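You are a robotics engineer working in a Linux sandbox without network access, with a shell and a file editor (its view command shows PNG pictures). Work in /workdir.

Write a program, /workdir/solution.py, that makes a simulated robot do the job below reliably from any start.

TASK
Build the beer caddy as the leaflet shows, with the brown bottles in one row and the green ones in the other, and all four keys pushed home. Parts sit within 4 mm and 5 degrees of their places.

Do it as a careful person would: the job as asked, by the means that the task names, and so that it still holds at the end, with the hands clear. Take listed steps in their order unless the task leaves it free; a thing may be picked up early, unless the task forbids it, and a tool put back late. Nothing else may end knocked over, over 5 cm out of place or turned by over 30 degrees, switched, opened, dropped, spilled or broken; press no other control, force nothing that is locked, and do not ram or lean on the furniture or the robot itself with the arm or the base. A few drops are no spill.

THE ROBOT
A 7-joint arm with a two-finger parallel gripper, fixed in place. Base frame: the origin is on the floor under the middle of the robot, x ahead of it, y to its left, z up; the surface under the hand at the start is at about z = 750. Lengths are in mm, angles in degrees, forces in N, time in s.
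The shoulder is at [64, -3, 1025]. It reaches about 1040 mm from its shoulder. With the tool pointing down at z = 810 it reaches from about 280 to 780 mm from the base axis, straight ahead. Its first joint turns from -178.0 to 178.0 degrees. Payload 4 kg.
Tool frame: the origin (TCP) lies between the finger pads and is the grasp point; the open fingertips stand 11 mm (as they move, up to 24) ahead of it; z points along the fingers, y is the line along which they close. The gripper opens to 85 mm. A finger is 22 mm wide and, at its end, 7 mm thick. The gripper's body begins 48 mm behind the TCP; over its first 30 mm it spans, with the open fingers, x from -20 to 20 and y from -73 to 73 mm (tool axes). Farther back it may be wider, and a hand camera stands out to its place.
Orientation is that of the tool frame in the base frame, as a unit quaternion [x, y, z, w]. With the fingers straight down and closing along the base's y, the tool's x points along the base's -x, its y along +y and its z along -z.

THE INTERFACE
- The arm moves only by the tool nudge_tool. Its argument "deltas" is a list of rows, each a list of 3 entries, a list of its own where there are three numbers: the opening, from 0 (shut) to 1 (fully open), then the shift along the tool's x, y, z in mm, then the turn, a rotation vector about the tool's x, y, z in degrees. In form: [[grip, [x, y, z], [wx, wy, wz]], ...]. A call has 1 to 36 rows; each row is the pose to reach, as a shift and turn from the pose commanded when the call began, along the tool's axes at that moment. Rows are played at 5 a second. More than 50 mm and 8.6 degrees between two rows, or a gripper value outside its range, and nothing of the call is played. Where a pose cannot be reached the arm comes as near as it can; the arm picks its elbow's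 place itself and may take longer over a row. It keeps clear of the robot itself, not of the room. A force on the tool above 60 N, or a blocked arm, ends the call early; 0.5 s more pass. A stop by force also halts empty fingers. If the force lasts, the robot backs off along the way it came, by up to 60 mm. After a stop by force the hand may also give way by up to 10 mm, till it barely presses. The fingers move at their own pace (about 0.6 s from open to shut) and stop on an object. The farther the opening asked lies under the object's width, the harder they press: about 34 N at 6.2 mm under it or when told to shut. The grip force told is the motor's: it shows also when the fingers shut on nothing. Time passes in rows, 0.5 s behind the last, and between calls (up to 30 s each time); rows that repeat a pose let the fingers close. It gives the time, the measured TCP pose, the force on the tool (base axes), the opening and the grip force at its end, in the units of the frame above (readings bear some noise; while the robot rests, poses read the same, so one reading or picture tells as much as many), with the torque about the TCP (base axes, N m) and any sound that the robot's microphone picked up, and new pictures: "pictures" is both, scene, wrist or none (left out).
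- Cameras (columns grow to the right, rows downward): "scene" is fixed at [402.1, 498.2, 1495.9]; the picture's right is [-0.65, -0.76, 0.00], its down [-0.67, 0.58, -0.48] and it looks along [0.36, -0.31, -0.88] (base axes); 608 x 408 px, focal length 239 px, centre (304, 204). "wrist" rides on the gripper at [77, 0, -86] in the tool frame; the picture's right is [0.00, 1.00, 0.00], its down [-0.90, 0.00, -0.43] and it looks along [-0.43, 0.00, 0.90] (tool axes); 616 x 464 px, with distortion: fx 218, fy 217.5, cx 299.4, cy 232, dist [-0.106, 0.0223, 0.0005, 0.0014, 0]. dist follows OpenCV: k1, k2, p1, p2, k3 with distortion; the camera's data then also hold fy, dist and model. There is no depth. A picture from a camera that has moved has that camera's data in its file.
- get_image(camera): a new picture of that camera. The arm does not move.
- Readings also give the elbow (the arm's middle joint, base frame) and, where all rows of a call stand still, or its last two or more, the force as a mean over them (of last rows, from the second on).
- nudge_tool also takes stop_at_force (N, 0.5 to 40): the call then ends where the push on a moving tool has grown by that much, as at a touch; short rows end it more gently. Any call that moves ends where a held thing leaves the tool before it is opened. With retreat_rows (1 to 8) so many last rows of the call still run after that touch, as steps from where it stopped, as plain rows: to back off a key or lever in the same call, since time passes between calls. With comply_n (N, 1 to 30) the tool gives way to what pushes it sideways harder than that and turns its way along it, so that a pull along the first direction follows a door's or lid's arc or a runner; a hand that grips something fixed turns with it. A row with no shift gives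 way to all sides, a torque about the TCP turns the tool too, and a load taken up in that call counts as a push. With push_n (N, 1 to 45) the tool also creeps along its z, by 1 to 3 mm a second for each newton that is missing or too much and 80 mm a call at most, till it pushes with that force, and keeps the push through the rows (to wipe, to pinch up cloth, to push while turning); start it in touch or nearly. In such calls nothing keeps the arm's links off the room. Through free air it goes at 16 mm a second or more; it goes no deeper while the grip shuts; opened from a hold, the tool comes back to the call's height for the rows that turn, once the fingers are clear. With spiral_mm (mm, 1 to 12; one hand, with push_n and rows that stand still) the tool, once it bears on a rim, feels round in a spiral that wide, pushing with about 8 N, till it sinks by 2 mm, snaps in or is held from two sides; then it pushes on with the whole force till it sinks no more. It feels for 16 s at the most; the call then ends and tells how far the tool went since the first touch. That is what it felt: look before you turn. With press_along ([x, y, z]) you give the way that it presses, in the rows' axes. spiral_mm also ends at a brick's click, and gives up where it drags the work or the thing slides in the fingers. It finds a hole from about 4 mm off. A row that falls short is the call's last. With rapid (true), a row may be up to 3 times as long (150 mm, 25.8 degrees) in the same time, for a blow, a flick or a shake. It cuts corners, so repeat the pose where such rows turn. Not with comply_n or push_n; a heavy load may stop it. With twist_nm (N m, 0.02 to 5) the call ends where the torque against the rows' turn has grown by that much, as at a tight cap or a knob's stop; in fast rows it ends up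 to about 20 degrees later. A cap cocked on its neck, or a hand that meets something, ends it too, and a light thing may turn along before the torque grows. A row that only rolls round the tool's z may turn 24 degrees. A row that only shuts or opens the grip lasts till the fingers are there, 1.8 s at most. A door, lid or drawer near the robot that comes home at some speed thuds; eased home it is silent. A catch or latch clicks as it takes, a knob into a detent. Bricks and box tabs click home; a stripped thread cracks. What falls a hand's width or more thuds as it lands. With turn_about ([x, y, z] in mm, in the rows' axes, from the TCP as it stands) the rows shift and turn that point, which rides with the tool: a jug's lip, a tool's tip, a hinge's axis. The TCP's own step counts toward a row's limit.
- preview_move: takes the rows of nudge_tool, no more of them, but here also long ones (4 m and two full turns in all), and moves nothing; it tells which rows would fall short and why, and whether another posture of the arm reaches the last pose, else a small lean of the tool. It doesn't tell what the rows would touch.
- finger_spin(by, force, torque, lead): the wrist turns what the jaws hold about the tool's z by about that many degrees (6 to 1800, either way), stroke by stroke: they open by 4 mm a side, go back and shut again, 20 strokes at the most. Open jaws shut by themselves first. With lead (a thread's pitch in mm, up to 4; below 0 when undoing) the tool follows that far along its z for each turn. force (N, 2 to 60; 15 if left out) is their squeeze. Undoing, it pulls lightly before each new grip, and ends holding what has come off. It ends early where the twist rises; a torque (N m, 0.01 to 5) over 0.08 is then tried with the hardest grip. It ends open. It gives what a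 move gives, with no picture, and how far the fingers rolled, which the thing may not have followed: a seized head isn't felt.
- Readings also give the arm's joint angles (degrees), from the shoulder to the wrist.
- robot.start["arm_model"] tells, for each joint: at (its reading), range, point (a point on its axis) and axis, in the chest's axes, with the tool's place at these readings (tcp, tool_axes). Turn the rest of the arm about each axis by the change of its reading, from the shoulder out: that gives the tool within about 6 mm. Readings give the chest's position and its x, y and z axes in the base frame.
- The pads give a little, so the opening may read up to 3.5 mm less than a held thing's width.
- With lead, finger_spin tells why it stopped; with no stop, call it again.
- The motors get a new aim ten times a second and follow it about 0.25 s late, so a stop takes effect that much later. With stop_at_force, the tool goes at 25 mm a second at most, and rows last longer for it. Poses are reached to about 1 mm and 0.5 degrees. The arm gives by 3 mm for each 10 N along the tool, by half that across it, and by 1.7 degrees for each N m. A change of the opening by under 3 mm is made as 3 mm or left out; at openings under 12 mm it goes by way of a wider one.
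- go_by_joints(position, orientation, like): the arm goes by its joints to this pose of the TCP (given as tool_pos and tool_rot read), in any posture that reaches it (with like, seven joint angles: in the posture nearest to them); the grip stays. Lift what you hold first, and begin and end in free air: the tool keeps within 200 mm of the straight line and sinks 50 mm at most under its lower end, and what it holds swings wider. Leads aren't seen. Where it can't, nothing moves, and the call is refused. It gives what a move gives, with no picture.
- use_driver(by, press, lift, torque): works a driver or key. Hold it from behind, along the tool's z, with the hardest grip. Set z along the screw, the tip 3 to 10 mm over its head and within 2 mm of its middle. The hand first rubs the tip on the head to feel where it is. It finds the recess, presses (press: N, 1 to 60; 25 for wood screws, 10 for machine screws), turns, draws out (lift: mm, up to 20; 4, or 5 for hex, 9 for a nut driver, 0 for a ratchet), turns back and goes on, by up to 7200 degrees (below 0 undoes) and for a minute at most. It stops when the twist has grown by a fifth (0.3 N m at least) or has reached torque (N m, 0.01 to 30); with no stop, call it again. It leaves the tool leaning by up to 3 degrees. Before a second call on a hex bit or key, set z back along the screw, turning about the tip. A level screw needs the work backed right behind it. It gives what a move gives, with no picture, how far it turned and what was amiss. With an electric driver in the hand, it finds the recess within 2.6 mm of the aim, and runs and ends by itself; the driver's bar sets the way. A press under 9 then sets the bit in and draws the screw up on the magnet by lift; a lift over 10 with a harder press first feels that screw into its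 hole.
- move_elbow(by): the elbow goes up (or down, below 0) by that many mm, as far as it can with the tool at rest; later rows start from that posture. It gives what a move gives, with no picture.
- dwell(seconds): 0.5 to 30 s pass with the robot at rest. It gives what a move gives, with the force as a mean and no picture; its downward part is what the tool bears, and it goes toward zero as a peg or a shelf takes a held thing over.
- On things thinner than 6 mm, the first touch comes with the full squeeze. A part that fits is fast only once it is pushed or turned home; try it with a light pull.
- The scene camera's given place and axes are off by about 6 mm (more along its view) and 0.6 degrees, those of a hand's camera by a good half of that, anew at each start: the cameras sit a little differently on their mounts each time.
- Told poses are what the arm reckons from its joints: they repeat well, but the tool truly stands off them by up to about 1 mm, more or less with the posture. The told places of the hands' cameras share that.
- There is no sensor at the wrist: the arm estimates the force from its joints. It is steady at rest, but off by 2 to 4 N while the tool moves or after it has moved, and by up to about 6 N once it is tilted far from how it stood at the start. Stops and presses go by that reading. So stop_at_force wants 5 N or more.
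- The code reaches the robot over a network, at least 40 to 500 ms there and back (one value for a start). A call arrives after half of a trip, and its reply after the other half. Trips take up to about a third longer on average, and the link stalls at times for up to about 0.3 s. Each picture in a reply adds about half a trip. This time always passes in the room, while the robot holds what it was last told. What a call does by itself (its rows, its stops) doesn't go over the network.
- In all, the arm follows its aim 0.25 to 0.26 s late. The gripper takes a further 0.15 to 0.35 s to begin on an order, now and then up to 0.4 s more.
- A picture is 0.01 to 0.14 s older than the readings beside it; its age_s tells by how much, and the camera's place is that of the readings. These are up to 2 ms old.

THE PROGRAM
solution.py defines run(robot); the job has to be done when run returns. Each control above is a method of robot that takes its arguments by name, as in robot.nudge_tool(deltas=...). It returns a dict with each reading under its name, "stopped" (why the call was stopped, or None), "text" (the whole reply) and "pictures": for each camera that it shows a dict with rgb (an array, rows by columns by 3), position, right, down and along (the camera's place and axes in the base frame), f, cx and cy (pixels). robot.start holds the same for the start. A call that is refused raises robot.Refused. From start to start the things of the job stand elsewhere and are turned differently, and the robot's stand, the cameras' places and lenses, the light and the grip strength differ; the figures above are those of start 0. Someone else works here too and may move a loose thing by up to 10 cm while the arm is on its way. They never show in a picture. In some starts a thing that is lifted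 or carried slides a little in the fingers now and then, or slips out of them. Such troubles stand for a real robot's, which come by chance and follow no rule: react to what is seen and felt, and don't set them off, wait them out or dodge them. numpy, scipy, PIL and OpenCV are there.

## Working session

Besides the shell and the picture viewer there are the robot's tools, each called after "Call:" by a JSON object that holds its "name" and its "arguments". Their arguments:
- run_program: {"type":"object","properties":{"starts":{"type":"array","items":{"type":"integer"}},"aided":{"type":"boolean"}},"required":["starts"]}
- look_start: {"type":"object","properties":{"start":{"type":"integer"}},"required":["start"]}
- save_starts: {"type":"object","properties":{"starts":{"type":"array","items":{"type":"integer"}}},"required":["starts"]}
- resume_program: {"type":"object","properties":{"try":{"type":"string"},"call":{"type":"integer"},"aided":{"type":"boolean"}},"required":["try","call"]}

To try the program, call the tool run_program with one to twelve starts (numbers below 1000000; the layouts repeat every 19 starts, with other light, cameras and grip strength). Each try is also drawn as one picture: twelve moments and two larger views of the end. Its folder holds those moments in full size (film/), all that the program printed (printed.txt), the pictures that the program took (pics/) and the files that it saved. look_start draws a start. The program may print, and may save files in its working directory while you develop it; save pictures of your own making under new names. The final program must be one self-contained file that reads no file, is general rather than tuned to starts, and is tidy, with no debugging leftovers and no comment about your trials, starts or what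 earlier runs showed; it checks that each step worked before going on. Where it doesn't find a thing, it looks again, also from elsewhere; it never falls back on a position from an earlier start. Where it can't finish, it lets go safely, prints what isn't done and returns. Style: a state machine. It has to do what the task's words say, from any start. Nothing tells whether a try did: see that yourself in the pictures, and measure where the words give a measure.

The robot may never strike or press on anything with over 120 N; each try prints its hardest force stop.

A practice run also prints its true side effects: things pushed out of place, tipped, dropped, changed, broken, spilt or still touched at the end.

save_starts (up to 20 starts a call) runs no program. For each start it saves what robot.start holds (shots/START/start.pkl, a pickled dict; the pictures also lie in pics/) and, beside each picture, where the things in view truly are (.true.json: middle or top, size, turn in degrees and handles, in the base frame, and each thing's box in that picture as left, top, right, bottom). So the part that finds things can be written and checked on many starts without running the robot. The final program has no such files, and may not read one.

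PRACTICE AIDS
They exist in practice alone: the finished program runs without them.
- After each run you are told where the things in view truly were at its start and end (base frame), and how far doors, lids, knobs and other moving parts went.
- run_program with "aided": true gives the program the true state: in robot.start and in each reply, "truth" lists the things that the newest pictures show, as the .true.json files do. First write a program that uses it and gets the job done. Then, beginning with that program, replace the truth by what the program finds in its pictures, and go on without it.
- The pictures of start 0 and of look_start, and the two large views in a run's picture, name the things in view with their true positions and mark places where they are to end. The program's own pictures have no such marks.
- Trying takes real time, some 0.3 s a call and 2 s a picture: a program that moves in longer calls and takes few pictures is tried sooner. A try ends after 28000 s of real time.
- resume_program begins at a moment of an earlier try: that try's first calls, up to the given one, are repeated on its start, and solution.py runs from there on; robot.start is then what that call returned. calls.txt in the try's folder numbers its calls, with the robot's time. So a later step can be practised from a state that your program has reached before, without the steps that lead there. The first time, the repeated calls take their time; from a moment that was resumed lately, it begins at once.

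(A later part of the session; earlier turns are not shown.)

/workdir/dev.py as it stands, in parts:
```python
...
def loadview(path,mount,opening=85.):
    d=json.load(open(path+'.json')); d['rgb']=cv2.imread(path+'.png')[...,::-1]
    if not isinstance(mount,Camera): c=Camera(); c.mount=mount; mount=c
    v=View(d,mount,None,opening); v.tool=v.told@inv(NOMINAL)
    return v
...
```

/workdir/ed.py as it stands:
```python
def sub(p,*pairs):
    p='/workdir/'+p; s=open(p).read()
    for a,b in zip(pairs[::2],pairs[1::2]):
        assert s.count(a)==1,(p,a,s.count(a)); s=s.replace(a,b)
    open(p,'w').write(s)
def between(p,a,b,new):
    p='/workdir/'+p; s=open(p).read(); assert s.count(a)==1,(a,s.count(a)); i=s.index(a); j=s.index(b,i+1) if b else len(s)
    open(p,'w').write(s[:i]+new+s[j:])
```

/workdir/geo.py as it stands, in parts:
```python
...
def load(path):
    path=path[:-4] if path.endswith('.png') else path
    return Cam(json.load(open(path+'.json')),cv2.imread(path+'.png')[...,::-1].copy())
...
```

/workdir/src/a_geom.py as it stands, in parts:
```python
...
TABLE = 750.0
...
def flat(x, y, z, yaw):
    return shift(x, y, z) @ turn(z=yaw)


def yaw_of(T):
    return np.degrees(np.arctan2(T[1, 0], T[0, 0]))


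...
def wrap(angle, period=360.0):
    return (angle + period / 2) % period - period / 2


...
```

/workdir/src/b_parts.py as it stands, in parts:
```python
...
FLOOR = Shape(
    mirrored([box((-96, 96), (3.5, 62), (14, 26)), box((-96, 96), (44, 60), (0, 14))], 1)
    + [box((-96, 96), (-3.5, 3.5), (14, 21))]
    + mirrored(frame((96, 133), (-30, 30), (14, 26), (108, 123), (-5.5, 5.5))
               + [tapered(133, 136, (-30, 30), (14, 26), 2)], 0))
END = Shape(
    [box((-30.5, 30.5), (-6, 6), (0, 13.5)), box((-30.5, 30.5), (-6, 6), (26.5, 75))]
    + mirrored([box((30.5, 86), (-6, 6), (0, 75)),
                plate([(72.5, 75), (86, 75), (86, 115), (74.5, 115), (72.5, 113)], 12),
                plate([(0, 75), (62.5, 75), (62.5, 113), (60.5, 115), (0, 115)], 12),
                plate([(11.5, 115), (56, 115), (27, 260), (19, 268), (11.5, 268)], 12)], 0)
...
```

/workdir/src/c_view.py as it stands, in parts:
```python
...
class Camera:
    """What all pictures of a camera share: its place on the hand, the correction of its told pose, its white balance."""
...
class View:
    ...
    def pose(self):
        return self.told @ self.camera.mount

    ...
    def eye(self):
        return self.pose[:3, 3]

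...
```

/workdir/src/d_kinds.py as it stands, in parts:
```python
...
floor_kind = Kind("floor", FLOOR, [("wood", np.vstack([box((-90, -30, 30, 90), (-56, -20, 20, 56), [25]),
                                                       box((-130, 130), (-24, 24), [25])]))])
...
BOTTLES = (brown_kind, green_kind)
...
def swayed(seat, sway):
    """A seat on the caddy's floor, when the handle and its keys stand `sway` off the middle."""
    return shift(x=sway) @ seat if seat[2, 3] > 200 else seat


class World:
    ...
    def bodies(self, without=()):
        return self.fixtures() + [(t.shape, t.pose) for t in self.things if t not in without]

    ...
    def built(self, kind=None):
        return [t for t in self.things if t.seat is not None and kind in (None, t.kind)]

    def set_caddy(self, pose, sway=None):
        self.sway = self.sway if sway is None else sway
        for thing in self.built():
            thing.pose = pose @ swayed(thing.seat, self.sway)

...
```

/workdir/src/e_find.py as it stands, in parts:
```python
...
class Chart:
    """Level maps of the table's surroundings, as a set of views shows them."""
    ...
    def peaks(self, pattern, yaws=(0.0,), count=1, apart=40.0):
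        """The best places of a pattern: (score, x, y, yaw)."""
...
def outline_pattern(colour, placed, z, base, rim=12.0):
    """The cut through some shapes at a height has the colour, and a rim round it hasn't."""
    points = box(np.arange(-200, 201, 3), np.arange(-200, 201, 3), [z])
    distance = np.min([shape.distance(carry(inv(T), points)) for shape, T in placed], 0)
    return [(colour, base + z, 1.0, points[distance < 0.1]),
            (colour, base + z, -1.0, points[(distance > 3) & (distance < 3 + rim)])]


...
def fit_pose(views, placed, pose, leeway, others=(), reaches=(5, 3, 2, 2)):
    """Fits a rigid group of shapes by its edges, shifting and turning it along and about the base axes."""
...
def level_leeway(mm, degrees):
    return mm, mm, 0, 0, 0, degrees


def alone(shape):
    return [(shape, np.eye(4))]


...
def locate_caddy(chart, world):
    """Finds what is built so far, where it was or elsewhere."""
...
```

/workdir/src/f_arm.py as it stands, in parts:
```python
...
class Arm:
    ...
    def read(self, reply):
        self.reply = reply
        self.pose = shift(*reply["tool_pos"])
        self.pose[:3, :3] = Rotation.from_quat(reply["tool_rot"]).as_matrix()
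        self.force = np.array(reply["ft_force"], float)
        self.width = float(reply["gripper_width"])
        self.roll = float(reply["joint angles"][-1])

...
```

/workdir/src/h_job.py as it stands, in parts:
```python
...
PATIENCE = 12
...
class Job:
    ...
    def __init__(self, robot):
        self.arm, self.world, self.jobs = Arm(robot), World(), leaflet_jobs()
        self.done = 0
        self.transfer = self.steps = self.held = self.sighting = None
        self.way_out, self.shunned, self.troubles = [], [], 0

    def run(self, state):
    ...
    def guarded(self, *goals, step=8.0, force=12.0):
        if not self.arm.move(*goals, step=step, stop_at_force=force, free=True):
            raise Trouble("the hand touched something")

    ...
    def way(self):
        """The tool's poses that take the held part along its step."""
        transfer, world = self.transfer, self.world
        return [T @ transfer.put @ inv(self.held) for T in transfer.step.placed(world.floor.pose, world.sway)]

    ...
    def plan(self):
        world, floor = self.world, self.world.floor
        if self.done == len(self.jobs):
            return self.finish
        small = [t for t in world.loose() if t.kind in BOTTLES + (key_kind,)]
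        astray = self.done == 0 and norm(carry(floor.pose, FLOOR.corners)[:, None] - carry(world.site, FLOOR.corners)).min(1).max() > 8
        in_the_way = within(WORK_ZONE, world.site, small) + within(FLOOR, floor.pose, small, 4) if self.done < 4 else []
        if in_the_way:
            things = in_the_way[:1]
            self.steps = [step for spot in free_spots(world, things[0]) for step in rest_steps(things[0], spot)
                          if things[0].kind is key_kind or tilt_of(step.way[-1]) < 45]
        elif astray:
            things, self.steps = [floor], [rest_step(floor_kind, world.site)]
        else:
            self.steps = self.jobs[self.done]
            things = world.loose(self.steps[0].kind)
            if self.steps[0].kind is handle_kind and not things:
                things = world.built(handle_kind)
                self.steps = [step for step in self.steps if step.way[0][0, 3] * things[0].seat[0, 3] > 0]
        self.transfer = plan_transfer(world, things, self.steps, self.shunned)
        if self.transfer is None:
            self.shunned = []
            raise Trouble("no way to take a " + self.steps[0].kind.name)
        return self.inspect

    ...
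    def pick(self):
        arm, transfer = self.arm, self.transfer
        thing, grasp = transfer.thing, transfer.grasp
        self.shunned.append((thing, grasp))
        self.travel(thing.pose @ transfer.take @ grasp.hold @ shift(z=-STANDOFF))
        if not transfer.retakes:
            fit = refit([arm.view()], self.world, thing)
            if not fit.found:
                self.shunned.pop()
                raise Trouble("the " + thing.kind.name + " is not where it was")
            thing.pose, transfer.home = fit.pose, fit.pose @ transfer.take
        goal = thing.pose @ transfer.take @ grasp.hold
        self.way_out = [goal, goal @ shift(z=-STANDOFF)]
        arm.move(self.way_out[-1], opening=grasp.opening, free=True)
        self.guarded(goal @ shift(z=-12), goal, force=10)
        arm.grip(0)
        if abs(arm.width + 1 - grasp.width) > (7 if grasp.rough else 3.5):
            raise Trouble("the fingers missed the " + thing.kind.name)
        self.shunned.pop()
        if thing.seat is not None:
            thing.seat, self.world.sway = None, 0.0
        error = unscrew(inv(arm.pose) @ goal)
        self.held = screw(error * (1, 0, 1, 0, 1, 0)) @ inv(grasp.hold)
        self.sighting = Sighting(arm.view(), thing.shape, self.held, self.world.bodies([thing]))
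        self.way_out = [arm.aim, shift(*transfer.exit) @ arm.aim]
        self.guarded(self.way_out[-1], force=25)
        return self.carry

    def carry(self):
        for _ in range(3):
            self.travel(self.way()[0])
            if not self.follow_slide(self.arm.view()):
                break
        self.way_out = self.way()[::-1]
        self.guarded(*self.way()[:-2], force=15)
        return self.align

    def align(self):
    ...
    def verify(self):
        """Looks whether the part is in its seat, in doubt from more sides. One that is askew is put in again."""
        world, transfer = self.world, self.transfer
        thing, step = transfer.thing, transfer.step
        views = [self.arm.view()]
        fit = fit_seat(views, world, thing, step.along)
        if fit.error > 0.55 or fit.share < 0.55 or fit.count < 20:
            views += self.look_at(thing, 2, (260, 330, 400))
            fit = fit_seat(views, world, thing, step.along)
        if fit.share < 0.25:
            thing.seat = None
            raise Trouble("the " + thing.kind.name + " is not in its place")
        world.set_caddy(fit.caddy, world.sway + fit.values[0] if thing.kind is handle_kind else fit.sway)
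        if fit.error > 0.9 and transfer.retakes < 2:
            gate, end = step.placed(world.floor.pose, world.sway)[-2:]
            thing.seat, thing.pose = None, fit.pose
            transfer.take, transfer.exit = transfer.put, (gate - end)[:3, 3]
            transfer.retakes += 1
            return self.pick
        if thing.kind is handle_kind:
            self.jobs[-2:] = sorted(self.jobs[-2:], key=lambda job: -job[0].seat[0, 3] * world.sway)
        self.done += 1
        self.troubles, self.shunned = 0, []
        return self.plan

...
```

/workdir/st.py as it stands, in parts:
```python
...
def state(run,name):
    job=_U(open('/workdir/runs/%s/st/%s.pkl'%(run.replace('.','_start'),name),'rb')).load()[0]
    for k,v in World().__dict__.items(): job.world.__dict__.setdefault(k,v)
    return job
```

```bash
cd /workdir; cat dbg.py; cat mkd.sh mk.sh rs.sh d.sh t.sh; cat st.py holds.py; ls runs; cat show.py | head -70
```

```text
# ================= dev only
import pickle as _pk, time as _time, os as _os, traceback as _tb, io as _io
np.set_printoptions(precision=1, suppress=True, linewidth=200)
RESUME = None
STOP = None
_G = globals()
_LOG = []
def _registry():
    reg = {}
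    for n, v in list(_G.items()):
        if isinstance(v, (Shape, Kind)) or (isinstance(v, type) and v.__module__ == Job.__module__): reg[n] = v
        if isinstance(v, Kind):
            for i, g in enumerate(v.grasps): reg['%s#%d' % (n, i)] = g
    return reg
_REG = _registry(); _IDS = {id(v): n for n, v in _REG.items()}
class _P(_pk.Pickler):
    def persistent_id(self, o):
        if isinstance(o, _Robot): return 'robot'
        if isinstance(o, View): return 'none'
        return _IDS.get(id(o))
class _U(_pk.Unpickler):
    def persistent_load(self, n): return _R[0] if n == 'robot' else None if n == 'none' else _REG[n]
_R = [None]; _J = [None]; _SEEN = set()
class _Robot:
    def __init__(s, r, n=0): s.r, s.n, s.start, s.Refused, s.truth, s.t = r, n, r.start, r.Refused, None, 0
    def __getattr__(s, name):
        f = getattr(s.r, name)
        def call(**k):
            out = f(**k); s.n += 1; s.t = out.get('time', s.t)
            if 'truth' in out and name == 'get_image': s.truth = out['truth']
            if name == 'move_elbow': _F.write('   #%d rows elbow %.0f p %s q %s\n' % (s.n, k['by'], np.array(out['tool_pos']), np.round(out['joint angles']).astype(int)))
            if name == 'nudge_tool':
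                extra = {a: b for a, b in out.items() if not a.startswith('joints allow') and a not in ('mean force', 'stopped', 'text', 'time', 'tool_pos', 'tool_rot', 'ft_force', 'ft_torque', 'gripper_width', 'finger_force', 'joint angles', 'elbow', 'chest position', 'chest axes', 'pictures', 'truth')}
                _F.write('   #%d rows %d sf %s p %s F %s w %.1f q %s\n' % (s.n, len(k['deltas']), k.get('stop_at_force'), np.array(out['tool_pos']), np.array(out['ft_force']), out['gripper_width'], np.round(out['joint angles']).astype(int)))
                if out['stopped'] or extra: _say('   #%d STOP' % s.n, (out['stopped'] or '')[:60], {a: b for a, b in extra.items() if a not in (out['stopped'] or '')} or '', np.array(out['ft_force']))
            return out
        return call
_F = open('detail.txt', 'w', buffering=1)
def _say(*a):
    _F.write(' '.join(map(str, a)) + '\n')
def _truth(kind, pose):
    tr = _R[0].truth
    if not tr: return ''
    tr = tr['things'] if isinstance(tr, dict) else tr
    c = carry(pose, kind.shape.centre); word = {'brown bottle': 'amber', 'green bottle': 'bottle'}.get(kind.name, kind.name)
    m = [t for t in tr if word in t['name'] and 'centre' in t]
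    if not m: return 'T?'
    t = min(m, key=lambda t: norm(t['centre'] - c))
    if kind in BOTTLES and norm(t['centre'] - c) > 45: return 'T?'
    return 'T-est %s yaw %s tilt %s/%.1f' % ((t['centre'] - c) @ pose[:3, :3], '-' if kind in BOTTLES else '%.1f' % wrap(t['yaw'] - yaw_of(pose), 90), t['tilt'], tilt_of(pose))
_view0 = Arm.view
def _view(self):
    v = _view0(self); v.n = _R[0].n; job = _J[0]; tr = _R[0].truth
    if tr and job and job.world.site is not None:
        mine = [carry(v.tool @ job.held if job.held is not None and t is job.transfer.thing else t.pose, t.shape.centre) for t in job.world.things]
        for t in (tr['things'] if isinstance(tr, dict) else tr):
            if 'centre' in t and any(k in t['name'] for k in ('caddy', 'divider', 'key', 'ale bottle')) and norm(np.array(mine) - t['centre']).min() > 4 and (t['name'], tuple(t['centre'])) not in _SEEN:
                _SEEN.add((t['name'], tuple(t['centre']))); _say('   UNEXPECTED', t['name'], t['centre'], 'yaw', t['yaw'], 'tilt', t['tilt'], 'off %.0f' % norm(np.array(mine) - t['centre']).min())
    return v
Arm.view = _view
def _rec(name, views, things):
    _LOG.append(dict(name=name, views=[(v.n, v.tool, v.opening) for v in views], told=[v.told[:3,3] for v in views], mount=views[0].camera.mount, gains=views[0].camera.gains, things=[(_IDS[id(s)], T) for s, T in things]))
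    return '[%d] %s pic %s' % (len(_LOG) - 1, name, views[-1].n)
def _wrap(name, report):
    f = _G[name]
    def g(*a, **k):
        t = _time.process_time(); r = f(*a, **k)
        try: _say('  ', report(r, *a, **k), '(%.1fs)' % (_time.process_time() - t))
        except Exception: _say(_tb.format_exc())
        return r
    _G[name] = g
_wrap('refit', lambda f, views, w, th: '%s %s d %s sh %.2f n %d %s' % (_rec('refit', views, [(th.shape, f.pose)] + w.bodies([th])), th.kind.name, f.values, f.share, f.count, _truth(th.kind, f.pose)))
_wrap('fit_hold', lambda f, v, w, th, held, *a: '%s xzp %s cad %s sh %.2f n %d sup %.2f %s | %s' % (_rec('hold', [v], [(th.shape, v.tool @ f.held)] + [(t.shape, f.caddy @ swayed(t.seat, f.sway)) for t in w.built() if t is not th]), f.values[[0, 2, 4]], f.values[6:11], f.share, f.count, f.support, _truth(th.kind, v.tool @ f.held), _truth(floor_kind, f.caddy).split(' yaw')[0]))
def _slide(f, v, s, kind, width):
    job = _J[0]; P = v.tool @ (np.eye(4) if f.change is None else f.change) @ job.held
    out = _rec('slide', [v], [(kind.shape, P)]); _LOG[-1].update(points=s.points, ways=s.ways, held=job.held, width=width)
    return '%s %s sh %.2f n %d %s' % (out, 'still' if f.change is None else 'SLID %s' % unscrew(f.change)[[0, 2, 4]], f.share, len(s.points), _truth(kind, P))
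_wrap('fit_slide', _slide)
_wrap('find_panel', lambda r, ch, w, th: '%s %s' % (_rec('panel', ch.views, [(th.shape, th.pose if r is None else r)] + w.bodies([th])), None if r is None else (carry(r, th.shape.centre), _truth(th.kind, r))))
_S0 = Sighting.__init__
def _S1(self, v, shape, held, others):
    _S0(self, v, shape, held, others); _rec('sight', [v], [(shape, v.tool @ held)] + others)
Sighting.__init__ = _S1
def _seat(f, w, th):
    seat = swayed(th.seat, w.sway if th.kind is handle_kind else f.sway); pv = shift(*carry(seat, th.shape.centre)); return f.caddy @ pv @ screw(f.values[:6]) @ inv(pv) @ seat
_wrap('fit_seat', lambda f, views, w, th, *a: '%s d %s cad %s sh %.2f n %d err %.2f %s' % (_rec('seat', views, [(th.shape, _seat(f, w, th))] + [(t.shape, f.caddy @ swayed(t.seat, f.sway)) for t in w.built() if t is not th]), f.values[:6], f.values[6:11], f.share, f.count, f.error, _truth(th.kind, _seat(f, w, th))))
_wrap('fit_key', lambda r, views, w, head: '%s score %.2f at %s z %s %s' % (_rec('key', views, [(KEY, r[1])]), r[0], carry(r[1], KEY.centre), np.round(r[1][2, :3] * 100), _truth(key_kind, r[1])))
_wrap('calibrate', lambda r, views, *a: 'mount %s %s' % (np.round(unscrew(views[0].camera.mount), 2).tolist(), None if r is None else (r[:2, 3], round(yaw_of(r), 2), _truth(floor_kind, r))))
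_wrap('choose_site', lambda r, *a: 'site %s' % (None if r is None else (r[:2, 3], round(yaw_of(r))),))
_wrap('plan_transfer', lambda r, *a: 'plan %s' % (None if r is None else '%s: %s at %s tilt %d g%d -> %s' % (r.step.title, r.thing.kind.name, r.thing.middle, tilt_of(r.thing.pose), r.thing.kind.grasps.index(r.grasp), r.step.way[-1][:3, 3])))
_wrap('take_stock', lambda r, ch, w: '%s %s' % (_rec('stock', ch.views, w.bodies()), ['%s %d,%d t%d' % (t.kind.name[:5], *t.middle[:2], tilt_of(t.pose)) for t in w.loose()]))
_touch0 = Job.touch
def _touch(self, *a, **k):
    r = _touch0(self, *a, **k); _say('   touch beyond %.1f' % r); return r
Job.touch = _touch
def _save(job, name):
    _os.makedirs('st', exist_ok=True); ch = job.world.chart
    if ch is not None: keep = ch.maps, ch.grid; ch.maps, ch.grid = {}, None
    reply = job.arm.reply; job.arm.reply = None
    with open('st/%d_%s.pkl' % (_R[0].n, name), 'wb') as f: _P(f).dump((job, name, _R[0].n))
    job.arm.reply = reply
    if ch is not None: ch.maps, ch.grid = keep
def _state(name):
    f = getattr(Job, name)
    def g(self):
        _J[0] = self
        _say('%s  call %d t %.0f real %.0f job %d' % (name.upper(), _R[0].n, _R[0].t, _time.time() - _T0, self.done))
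        if name in ('plan', 'carry', 'align', 'insert', 'recover', 'pick', 'finish', 'check'): _save(self, name)
        if STOP is not None and name == 'plan' and self.done >= STOP: return None
        try: return f(self)
        except Trouble as e: _say('TROUBLE', e); raise
    g.__name__ = name; setattr(Job, name, g)
for _n in 'rise survey calibrate plan inspect pick carry align insert release verify press recover check finish let_go'.split():
    if hasattr(Job, _n): _state(_n)
def run(robot):
    global _T0
    _T0 = _time.time(); _R[0] = _Robot(robot)
    try:
        if RESUME:
            job, name, _R[0].n = _U(_io.BytesIO(__import__('base64').b64decode(RESUME))).load(); job.arm.read(robot.start)
            if job.world.chart is not None: job.world.chart.views = []
            fresh = Job.__new__(Job); a0 = Arm.__init__; Arm.__init__ = lambda s, r: None; fresh.__init__(None); Arm.__init__ = a0
            for k, v in fresh.__dict__.items(): job.__dict__.setdefault(k, v)
            if name == 'plan' and job.done < 16: job.jobs = fresh.jobs
            for k, v in World().__dict__.items(): job.world.__dict__.setdefault(k, v)
            job.run(getattr(job, name))
        else:
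            job = Job(_R[0]); job.run(job.rise)
        print('END job', job.done, 'calls', _R[0].n, 't %.0f real %.0f' % (_R[0].t, _time.time() - _T0))
    except Exception:
        print(_tb.format_exc()[-900:])
    finally:
        _pk.dump(_LOG, open('log.pkl', 'wb'))
#!/bin/bash
# mkd.sh [STOP job] [resume pickle] -> dev solution.py
cd /workdir; ./mk.sh dbg.py
[ -n "$1" ] && echo "STOP = $1" >> solution.py
[ -n "$2" ] && echo "RESUME = '$(base64 -w0 $2)'" >> solution.py
true
#!/bin/bash
# mk.sh [extra files] -> solution.py
cd /workdir; cat src/*.py "$@" > solution.py; python3 -m pyflakes solution.py 2>/dev/null; python3 -c "import ast;ast.parse(open('solution.py').read())"; wc -l solution.py
#!/bin/bash
# rs.sh RUN[.start] CALL_STATE STOP : build for resume
cd /workdir; r=${1/./_start}; [[ $1 == *.* ]] || r="$1_*"; ./mkd.sh ${3:-None} $(ls runs/$r/st/$2*.pkl | head -1)
#!/bin/bash
# d.sh RUN [fromcall] [tocall] [v]: compact view of detail.txt
python3 - "$@" <<'P'
import sys,glob,re
f=glob.glob('/workdir/runs/%s/detail.txt'%(sys.argv[1].replace('.','_start') if '.' in sys.argv[1] else sys.argv[1]+'_*'))[0]; a=[x for x in sys.argv[2:] if x.isdigit()]
lo=int(a[0]) if a else 0; hi=int(a[1]) if len(a)>1 else 10**9; v='v' in sys.argv; n=0; pend=''
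for l in open(f):
    m=re.match(r'\s+#(\d+)|[A-Z_]+  call (\d+)',l)
    if m: n=int(m.group(1) or m.group(2))
    if not lo<=n<=hi: continue
    l=re.sub(r' +',' ',l.rstrip()).replace('[ ','[').replace(' ]',']'); l=re.sub(r' \(\d\.\ds\)','',l)
    if l.startswith(' #') and 'STOP' not in l:
        if not v: continue
        if 'q' not in sys.argv: l=l.split(' q [')[0]
    m=re.match(r'([A-Z_]+) call (\d+) t (\d+) real (\d+) job (\d+)',l)
    if m: pend+=('%s@%s(j%s) '%(m.group(1),m.group(2),m.group(5)) if m.group(1)=='PLAN' else '%s@%s '%(m.group(1).lower(),m.group(2))); continue
    print((pend+l)[:260]); pend=''
print(pend)
P
#!/bin/bash
# t.sh RUN : only the troubles of each start of a run
cd /workdir; for d in $(ls -d runs/$1_* | sort -V); do s=${d##*start}; echo "== $1.$s $(tail -1 $d/printed.txt | cut -c1-200)"; ./d.sh $1.$s 2>/dev/null | awk '/PLAN@/{match($0,/PLAN@[0-9]+\(j[0-9]+\)/); j=substr($0,RSTART,RLENGTH); p=$0; sub(/.*plan /,"",p); shown=0} /TROUBLE|UNEXPECTED|STOP|Traceback/{if(!shown){print j, substr(p,1,75); shown=1}; print "     " substr($0,1,150)}' | head -${2:-25} ; done
# offline: exec(open('st.py').read()); job=state('017.0','441_plan')
exec(open('/workdir/holds.py').read())
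os.makedirs('/tmp/w',exist_ok=True); os.chdir('/tmp/w'); exec(open('/workdir/dbg.py').read().split('class _Robot')[0]+'class _Robot: pass\n'); os.chdir('/workdir')
def state(run,name):
    job=_U(open('/workdir/runs/%s/st/%s.pkl'%(run.replace('.','_start'),name),'rb')).load()[0]
    for k,v in World().__dict__.items(): job.world.__dict__.setdefault(k,v)
    return job
import sys; _a=sys.argv; sys.argv=['x','017.1']; exec(open('show.py').read().split("if __name__")[0]); sys.argv=_a
import re,time
KINDS={k.shape:k for k in (floor_kind,end_kind,side_kind,long_kind,short_kind,handle_kind,key_kind,brown_kind)}
def records(pattern,name='hold'):
    for run in sorted(glob.glob('/workdir/runs/'+pattern)):
        if not os.path.exists(run+'/log.pkl'): continue
        L=pickle.load(open(run+'/log.pkl','rb')); txt=open(run+'/detail.txt').read()
        for i,r in enumerate(L):
            if r['name']!=name or 'told' not in r: continue
            m=re.search(r'\[%d\] %s pic.*?T-est \[(.*?)\] yaw \S+ tilt (\d+)/(\S+)'%(i,name),txt)
            if not m: continue
            th=[(globals()[n],T) for n,T in r['things']]
            x=re.search(r'\[%d\] hold pic \d+ xzp \[(.*?)\]'%i,txt); r['xzp']=np.array(x.group(1).split(),float) if x else None
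            yield '%s.%s[%d]'%(run.split('/')[-1][:3],run.split('start')[-1],i),r['things'][0][0],r,run,th,np.array(m.group(1).split(),float),float(m.group(2))
002_start0
003_start0
004_start0
005_start0
006_start0
007_start1
007_start2
007_start3
007_start4
007_start5
007_start6
007_start7
007_start8
007_start9
008_start0
008_start10
008_start11
008_start12
008_start13
008_start14
008_start15
008_start16
008_start17
008_start18
009_start5
010_start5
011_start5
012_start5
013_start5
014_start5
015_start5
016_start0
016_start1
016_start2
016_start3
017_start0
017_start1
017_start2
017_start3
018_start1
018_start2
018_start4
018_start6
exec(open('/workdir/dev.py').read())
# show.py RUN idx[:view] ... [s=scale] [c=cols] [raw] [full]
run=glob.glob('/workdir/runs/%s'%(sys.argv[1].replace('.','_start') if '.' in sys.argv[1] else sys.argv[1]+'_*'))[0]; L=pickle.load(open(run+'/log.pkl','rb')); opt=dict(a.split('=') for a in sys.argv[2:] if '=' in a); ims=[]
_PICS={}
def logview(r,j,run=run):
    n,tool,op=r['views'][j]; cam=Camera(); cam.mount,cam.gains=r['mount'],r['gains']
    if run not in _PICS: _PICS[run]=[(f[:-5],np.array(json.load(open(f))['position'])) for f in sorted(glob.glob(run+'/pics/*_wrist.json'))]
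    eye=carry(tool,NOMINAL[:3,3]); f=min(_PICS[run],key=lambda p:norm(p[1]-(r['told'][j] if 'told' in r else eye)))[0]
    v=loadview(f,cam,op); v.tool=tool; v.file=f; return v
if __name__=='__main__':
  for a in [a for a in sys.argv[2:] if a[0].isdigit()]:
    r=L[int(a.split(':')[0])]; th=[(globals()[n],T) for n,T in r['things'] if n not in('PEDESTAL','LEAFLET')]
    for j in ([int(a.split(':')[1])] if ':' in a else range(len(r['views']))):
        v=logview(r,j); crop=(0,0,616,464)
        if 'full' not in sys.argv:
            P=v.pixels(carry(th[0][1],th[0][0].corners)); pad=int(opt.get('pad',25)); lo=np.clip(P.min(0)-pad,0,(600,450)); hi=np.clip(P.max(0)+pad,16,(616,464)); crop=(*lo,*hi)
        if 'crop' in opt: crop=eval(opt['crop'])
        if 'raw' in sys.argv or 'both' in sys.argv: ims.append(overlay(v,[],s=int(opt.get('s',2)),crop=crop))
        if 'raw' not in sys.argv: ims.append(overlay(v,th,s=int(opt.get('s',2)),crop=crop))
  tile(ims,int(opt.get('c',3)))
```

```bash
cd /workdir; cat dev.py; cat t26.py; ls runs/018_start4/st | sort -n | tail -20; ./d.sh 018.4 720 800
```

```text
import glob,json,pickle,os,sys
exec(''.join(open(f).read() for f in sorted(glob.glob('/workdir/src/*.py'))))
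NOMINAL=shift(77,0,-86); NOMINAL[:3,:3]=np.array([[0,1,0],[-0.9027,0,-0.4303],[-0.4303,0,0.9027]]).T
def loadview(path,mount,opening=85.):
    d=json.load(open(path+'.json')); d['rgb']=cv2.imread(path+'.png')[...,::-1]
    if not isinstance(mount,Camera): c=Camera(); c.mount=mount; mount=c
    v=View(d,mount,None,opening); v.tool=v.told@inv(NOMINAL)
    return v
def overlay(v,things,s=3,crop=None,others=(),pad=25):
    im=cv2.resize(v.rgb[...,::-1].astype('u1'),None,fx=s,fy=s,interpolation=cv2.INTER_CUBIC); al=[]
    for sh,T in things:
        P=carry(T,sh.edges(carry(inv(T),v.eye))[0]); ok=v.sees(P,list(things)+list(others))
        for u in v.pixels(P[ok]):
            c=((u+.5)*s-.5); al.append(c); cv2.circle(im,(int(c[0]*16),int(c[1]*16)),12,(255,0,255),-1,cv2.LINE_AA,4)
    if crop is None and al:
        al=np.array(al); l,t=np.maximum(al.min(0)-pad*s,0).astype(int); r,b=(al.max(0)+pad*s).astype(int); return im[t:b,l:r]
    if crop is None: return im
    l,t,r,b=[int(c*s) for c in crop]; return im[t:b,l:r]
def tile(ims,cols,out='v/a.png'):
    rows=[]
    for j in range(0,len(ims),cols):
        H=max(i.shape[0] for i in ims[j:j+cols]); rows.append(np.hstack([cv2.copyMakeBorder(i,0,H-i.shape[0],0,4,0) for i in ims[j:j+cols]]))
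    W=max(r.shape[1] for r in rows); cv2.imwrite(out,np.vstack([cv2.copyMakeBorder(r,0,4,0,W-r.shape[1],0) for r in rows]))
def rectv(v,T,xr,yr,s=4,grid=10,lab=20,axes=(0,1),gamma=1):
    xs=np.arange(xr[0],xr[1],1/s); ys=np.arange(yr[1],yr[0],-1/s); X,Y=np.meshgrid(xs,ys)
    P=T[:3,3]+X[...,None]*T[:3,axes[0]]+Y[...,None]*T[:3,axes[1]]; u=v.pixels(P).astype('f4')
    im=cv2.remap(v.rgb[...,::-1].astype('u1'),u[...,0],u[...,1],cv2.INTER_CUBIC); im=(255*(im/255.)**gamma).astype('u1')
    if grid:
        ov=im.copy()
        for g in range(int(np.ceil(xr[0]/grid))*grid,int(xr[1])+1,grid): a=int(round((g-xr[0])*s)); cv2.line(ov,(a,0),(a,len(ys)),(255,255,0),1)
        for g in range(int(np.ceil(yr[0]/grid))*grid,int(yr[1])+1,grid): a=int(round((yr[1]-g)*s)); cv2.line(ov,(0,a),(len(xs),a),(255,255,0),1)
        im=cv2.addWeighted(im,.7,ov,.3,0)
        for g in range(int(np.ceil(xr[0]/lab))*lab,int(xr[1])+1,lab): cv2.putText(im,str(g),(int((g-xr[0])*s)+1,12),0,.42,(255,0,255),1)
        for g in range(int(np.ceil(yr[0]/lab))*lab,int(yr[1])+1,lab): cv2.putText(im,str(g),(1,int((yr[1]-g)*s)-1),0,.42,(255,0,255),1)
    return im
def edge_report(views,shape,T,others=(),reach=2.5,minn=6):
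    """per straight edge: least-squares 3D offset of the picture edges"""
    groups={}
    for v in views:
        pts,ways=shape.edges(carry(inv(T),v.eye)); P=carry(T,pts); ok=v.sees(P,[(shape,T)]+list(others))
        if not ok.any(): continue
        tgt,ac,con=find_edges(v,P[ok],ways[ok]@T[:3,:3].T,reach)
        at=v.pixels(P[ok]); r=np.sum((tgt-at)*ac,1)
        J=np.array([np.sum((v.pixels(P[ok]+.1*T[:3,k])-at)*ac,1)/.1 for k in range(3)]).T
        for p,w,ri,j,c in zip(pts[ok],ways[ok],r,J,con):
            if c<8: continue
            w=w*np.sign(w[np.argmax(np.abs(w))]); key=tuple(np.round(np.r_[w,p-w*(p@w)],1)+0.); groups.setdefault(key,[]).append(np.r_[j,ri])
    for k,g in sorted(groups.items()):
        g=np.array(g)
        if len(g)<minn: continue
        w=np.ones(len(g))
        for _ in range(6):
            A=(g[:,:3].T*w)@g[:,:3]+np.eye(3)*.05; d=np.linalg.solve(A,g[:,:3].T@(w*g[:,3])); e=g[:,3]-g[:,:3]@d; w=1/(1+(e/.4)**2)
        sd=np.sqrt(np.diag(np.linalg.inv(A)))*.4
        print('dir',*[float(x) for x in k[:3]],'at',*[float(x) for x in k[3:]],'n',len(g),'off',' '.join('%5.2f'%x if s<.5 else '    -' for x,s in zip(d,sd)),'med %.2f'%np.median(np.abs(e)))
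np.set_printoptions(precision=2,suppress=True,linewidth=160)
def survey_paths(k): return [f[:-4] for f in sorted(glob.glob(f'/workdir/sv/{k}/*_wrist.png'))][1:]
def truth(k):
    out={}
    for f in glob.glob(f'/workdir/shots/{k}/pics/*.true.json'):
        for t in json.load(open(f))['things']:
            if not any(np.allclose(t['centre'],u['centre']) for u in out.get(t['name'],[])): out.setdefault(t['name'],[]).append(t)
    return out
def cal_views(k):
    c=pickle.load(open('/workdir/cal.pkl','rb'))[k]
    cam=Camera(); cam.mount=c['mount']; vs=[loadview(p,cam) for p in survey_paths(k)]; balance(vs)
    return c,vs
def gridded(im,xr,yr,s,grid=20):
    ov=im.copy(); H,W=im.shape[:2]
    for g in range(int(np.ceil(xr[0]/grid))*grid,int(xr[1])+1,grid): a=int(round((g-xr[0])*s)); cv2.line(ov,(a,0),(a,H),(255,255,0),1)
    for g in range(int(np.ceil(yr[0]/grid))*grid,int(yr[1])+1,grid): a=int(round((yr[1]-g)*s)); cv2.line(ov,(0,a),(W,a),(255,255,0),1)
    im=cv2.addWeighted(im,.8,ov,.2,0)
    for g in range(int(np.ceil(xr[0]/grid/2))*grid*2,int(xr[1])+1,grid*2): cv2.putText(im,str(g),(int((g-xr[0])*s)+1,12),0,.42,(255,0,255),1)
    for g in range(int(np.ceil(yr[0]/grid/2))*grid*2,int(yr[1])+1,grid*2): cv2.putText(im,str(g),(1,int((yr[1]-g)*s)-1),0,.42,(255,0,255),1)
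    return im
def load_world(k):
    o=pickle.load(open('/workdir/worlds.pkl','rb'))[k]; w=World(); w.rack,w.tray,w.leaflet=o['rack'],o['tray'],o['leaflet']
    w.floor=Thing(floor_kind,o['F']); w.floor.seat=np.eye(4)
    w.things=[w.floor,Thing(handle_kind,w.tray@HANDLE_REST)]+[Thing(kd,w.rack@T) for kd,T in RACK_SLOTS]+[Thing(kd,T) for kd,n in ((brown_kind,'B'),(green_kind,'G'),(key_kind,'K')) for T in o[n]]
    w.chart=Chart(cal_views(k)[1]); w.table=find_table(w.chart); return w
exec(open('st.py').read())
job=state('018.1','335_carry'); arm=job.arm; th=job.transfer.thing
rows=route(arm.aim,arm.roll,job.way()[0],Space(job.world.bodies([th])),int(round(arm.width)),carry(job.held,th.shape.surface))
np.set_printoptions(precision=1,suppress=True)
for i,T in enumerate(rows[:20]):
    wrist = T[:3, 3] - HAND_LENGTH * T[:3, 2] - SHOULDER
    print(i+1,T[:3,3],'lean %.0f'%np.degrees(np.arccos(-T[2,2])),'span %.0f'%norm(wrist),np.array(posture(T)[:2]))
print(job.way()[0][:3,3],len(rows))
687_pick.pkl
687_plan.pkl
694_carry.pkl
699_align.pkl
700_insert.pkl
704_recover.pkl
705_carry.pkl
710_align.pkl
713_insert.pkl
717_recover.pkl
718_carry.pkl
723_align.pkl
724_insert.pkl
750_recover.pkl
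767_recover.pkl
784_recover.pkl
801_recover.pkl
818_recover.pkl
835_recover.pkl
836_finish.pkl
 [214] slide pic 722 still sh 0.95 n 89 T-est [-0.3 0.5 -1.9] yaw 0.6 tilt 0/0.2
align@723  [215] slide pic 724 still sh 0.88 n 89 T-est [-1. -0. -0.8] yaw 0.6 tilt 0/0.2
 [216] hold pic 724 xzp [0. -0.3 -0.] cad [-3.1 1. 0.3 -0.1 0.] sh 0.65 n 58 sup 0.39 T-est [-0.9 0.4 -1.2] yaw 0.7 tilt 0/0.3 | T-est [-69.7 -0.7 -0.3]
insert@724  touch beyond 0.0
release@732 survey@734 TROUBLE the caddy is not to be seen
recover@750 survey@751 TROUBLE the caddy is not to be seen
recover@767 survey@768 TROUBLE the caddy is not to be seen
recover@784 survey@785 TROUBLE the caddy is not to be seen
```

```bash
cd /workdir; cat > /tmp/e.py <<'E'
exec(open('/workdir/ed.py').read())
between('src/e_find.py','def locate_caddy','def find_panel','''def locate_caddy(chart, world):
    """Finds what is built so far, where it was or elsewhere."""
    placed = [(t.shape, swayed(t.seat, world.sway)) for t in world.built() if t.kind not in BOTTLES]
    others, before = world.bodies(world.things), world.floor.pose
    pattern = outline_pattern("wood", alone(FLOOR), 25, TABLE) if len(placed) < 5 else []
    for z in (100, 200) if len(placed) > 1 else ():
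        pattern += outline_pattern("bright", [(END, t.seat) for t in world.built(end_kind)], z, TABLE, 25)
    spots = chart.peaks(pattern, np.arange(0, 360 if len(placed) == 2 else 180, 4), 3)
    starts = [before] + [flat(x, y, TABLE, yaw + spin) for _, x, y, yaw in spots for spin in (0, 180)]
    fits = [fit_pose(chart.views, placed, T, level_leeway(4, 3), others, (8, 6, 4, 3, 2)) for T in starts
            if len(placed) == 1 or abs(wrap(yaw_of(T) - yaw_of(before))) < 90]
    best = max(fits, key=lambda fit: fit.share)
    if best.share > 0.3:
        world.set_caddy(min((best.pose @ spin for spin in floor_kind.symmetries),
                            key=lambda T: abs(wrap(yaw_of(T) - yaw_of(before)))))
    return best.share > 0.3


''')
E
cat ed.py; python3 /tmp/e.py; cat > t27.py <<'E'
exec(open('st.py').read())
run='/workdir/runs/018_start4'
job=state('018.4','750_recover'); w=job.world
L=pickle.load(open(run+'/log.pkl','rb')); r=L[-1]
cam=Camera(); cam.mount,cam.gains=r['mount'],r['gains']
fs=sorted(glob.glob(run+'/pics/*_wrist.json'))
print(len(fs),fs[-3:])
views=[loadview(f[:-5],cam) for f in fs[-8:]]
print([v.eye.round() for v in views])
print(w.floor.pose[:2,3],yaw_of(w.floor.pose))
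t=time.time(); ch=Chart(views); print(locate_caddy(ch,w),w.floor.pose[:2,3],yaw_of(w.floor.pose),time.time()-t)
E
python3 t27.py
```

```text
def sub(p,*pairs):
    p='/workdir/'+p; s=open(p).read()
    for a,b in zip(pairs[::2],pairs[1::2]):
        assert s.count(a)==1,(p,a,s.count(a)); s=s.replace(a,b)
    open(p,'w').write(s)
def between(p,a,b,new):
    p='/workdir/'+p; s=open(p).read(); assert s.count(a)==1,(a,s.count(a)); i=s.index(a); j=s.index(b,i+1) if b else len(s)
    open(p,'w').write(s[:i]+new+s[j:])
269 ['/workdir/runs/018_start4/pics/892_wrist.json', '/workdir/runs/018_start4/pics/894_wrist.json', '/workdir/runs/018_start4/pics/896_wrist.json']
[array([ 476., -218., 1214.]), array([ 452.,   77., 1213.]), array([ 383.,  391., 1212.]), array([ 414.,  545., 1193.]), array([ 611.,  359., 1163.]), array([ 676.,   57., 1164.]), array([ 487.,  106., 1213.]), array([ 446., -223., 1214.])]
[420.8 -88.3] 88.86078663689341
True [ 418.9 -160.5] 89.81457373122456 11.733214855194092
```

```bash
cd /workdir; cat > /tmp/e.py <<'E'
exec(open('/workdir/ed.py').read())
sub('src/h_job.py','''        return self.carry

    def carry(self):
''','''        return self.carry if transfer.origin is None else self.approach

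    def carry(self):
''','''                break
        self.way_out = self.way()[::-1]
        self.guarded(*self.way()[:-2], force=15)
''','''                break
        return self.approach

    def approach(self):
        self.way_out = self.way()[::-1]
        self.guarded(*self.way()[:-2], force=15)
''','''        self.way_out, self.shunned, self.troubles = [], [], 0
''','''        self.way_out, self.shunned, self.troubles, self.moves = [], [], 0, 0
''','''        if self.done == len(self.jobs):
            return self.finish
''','''        self.moves += 1
        if self.done == len(self.jobs) or self.moves > 2 * PATIENCE:
            return self.finish
''','''        self.troubles, self.shunned = 0, []
''','''        self.troubles, self.moves, self.shunned = 0, 0, []
''')
sub('dbg.py',"pick carry align insert release","pick carry approach align insert release")
E
python3 /tmp/e.py; ./mkd.sh
```

```text
2258 solution.py
```

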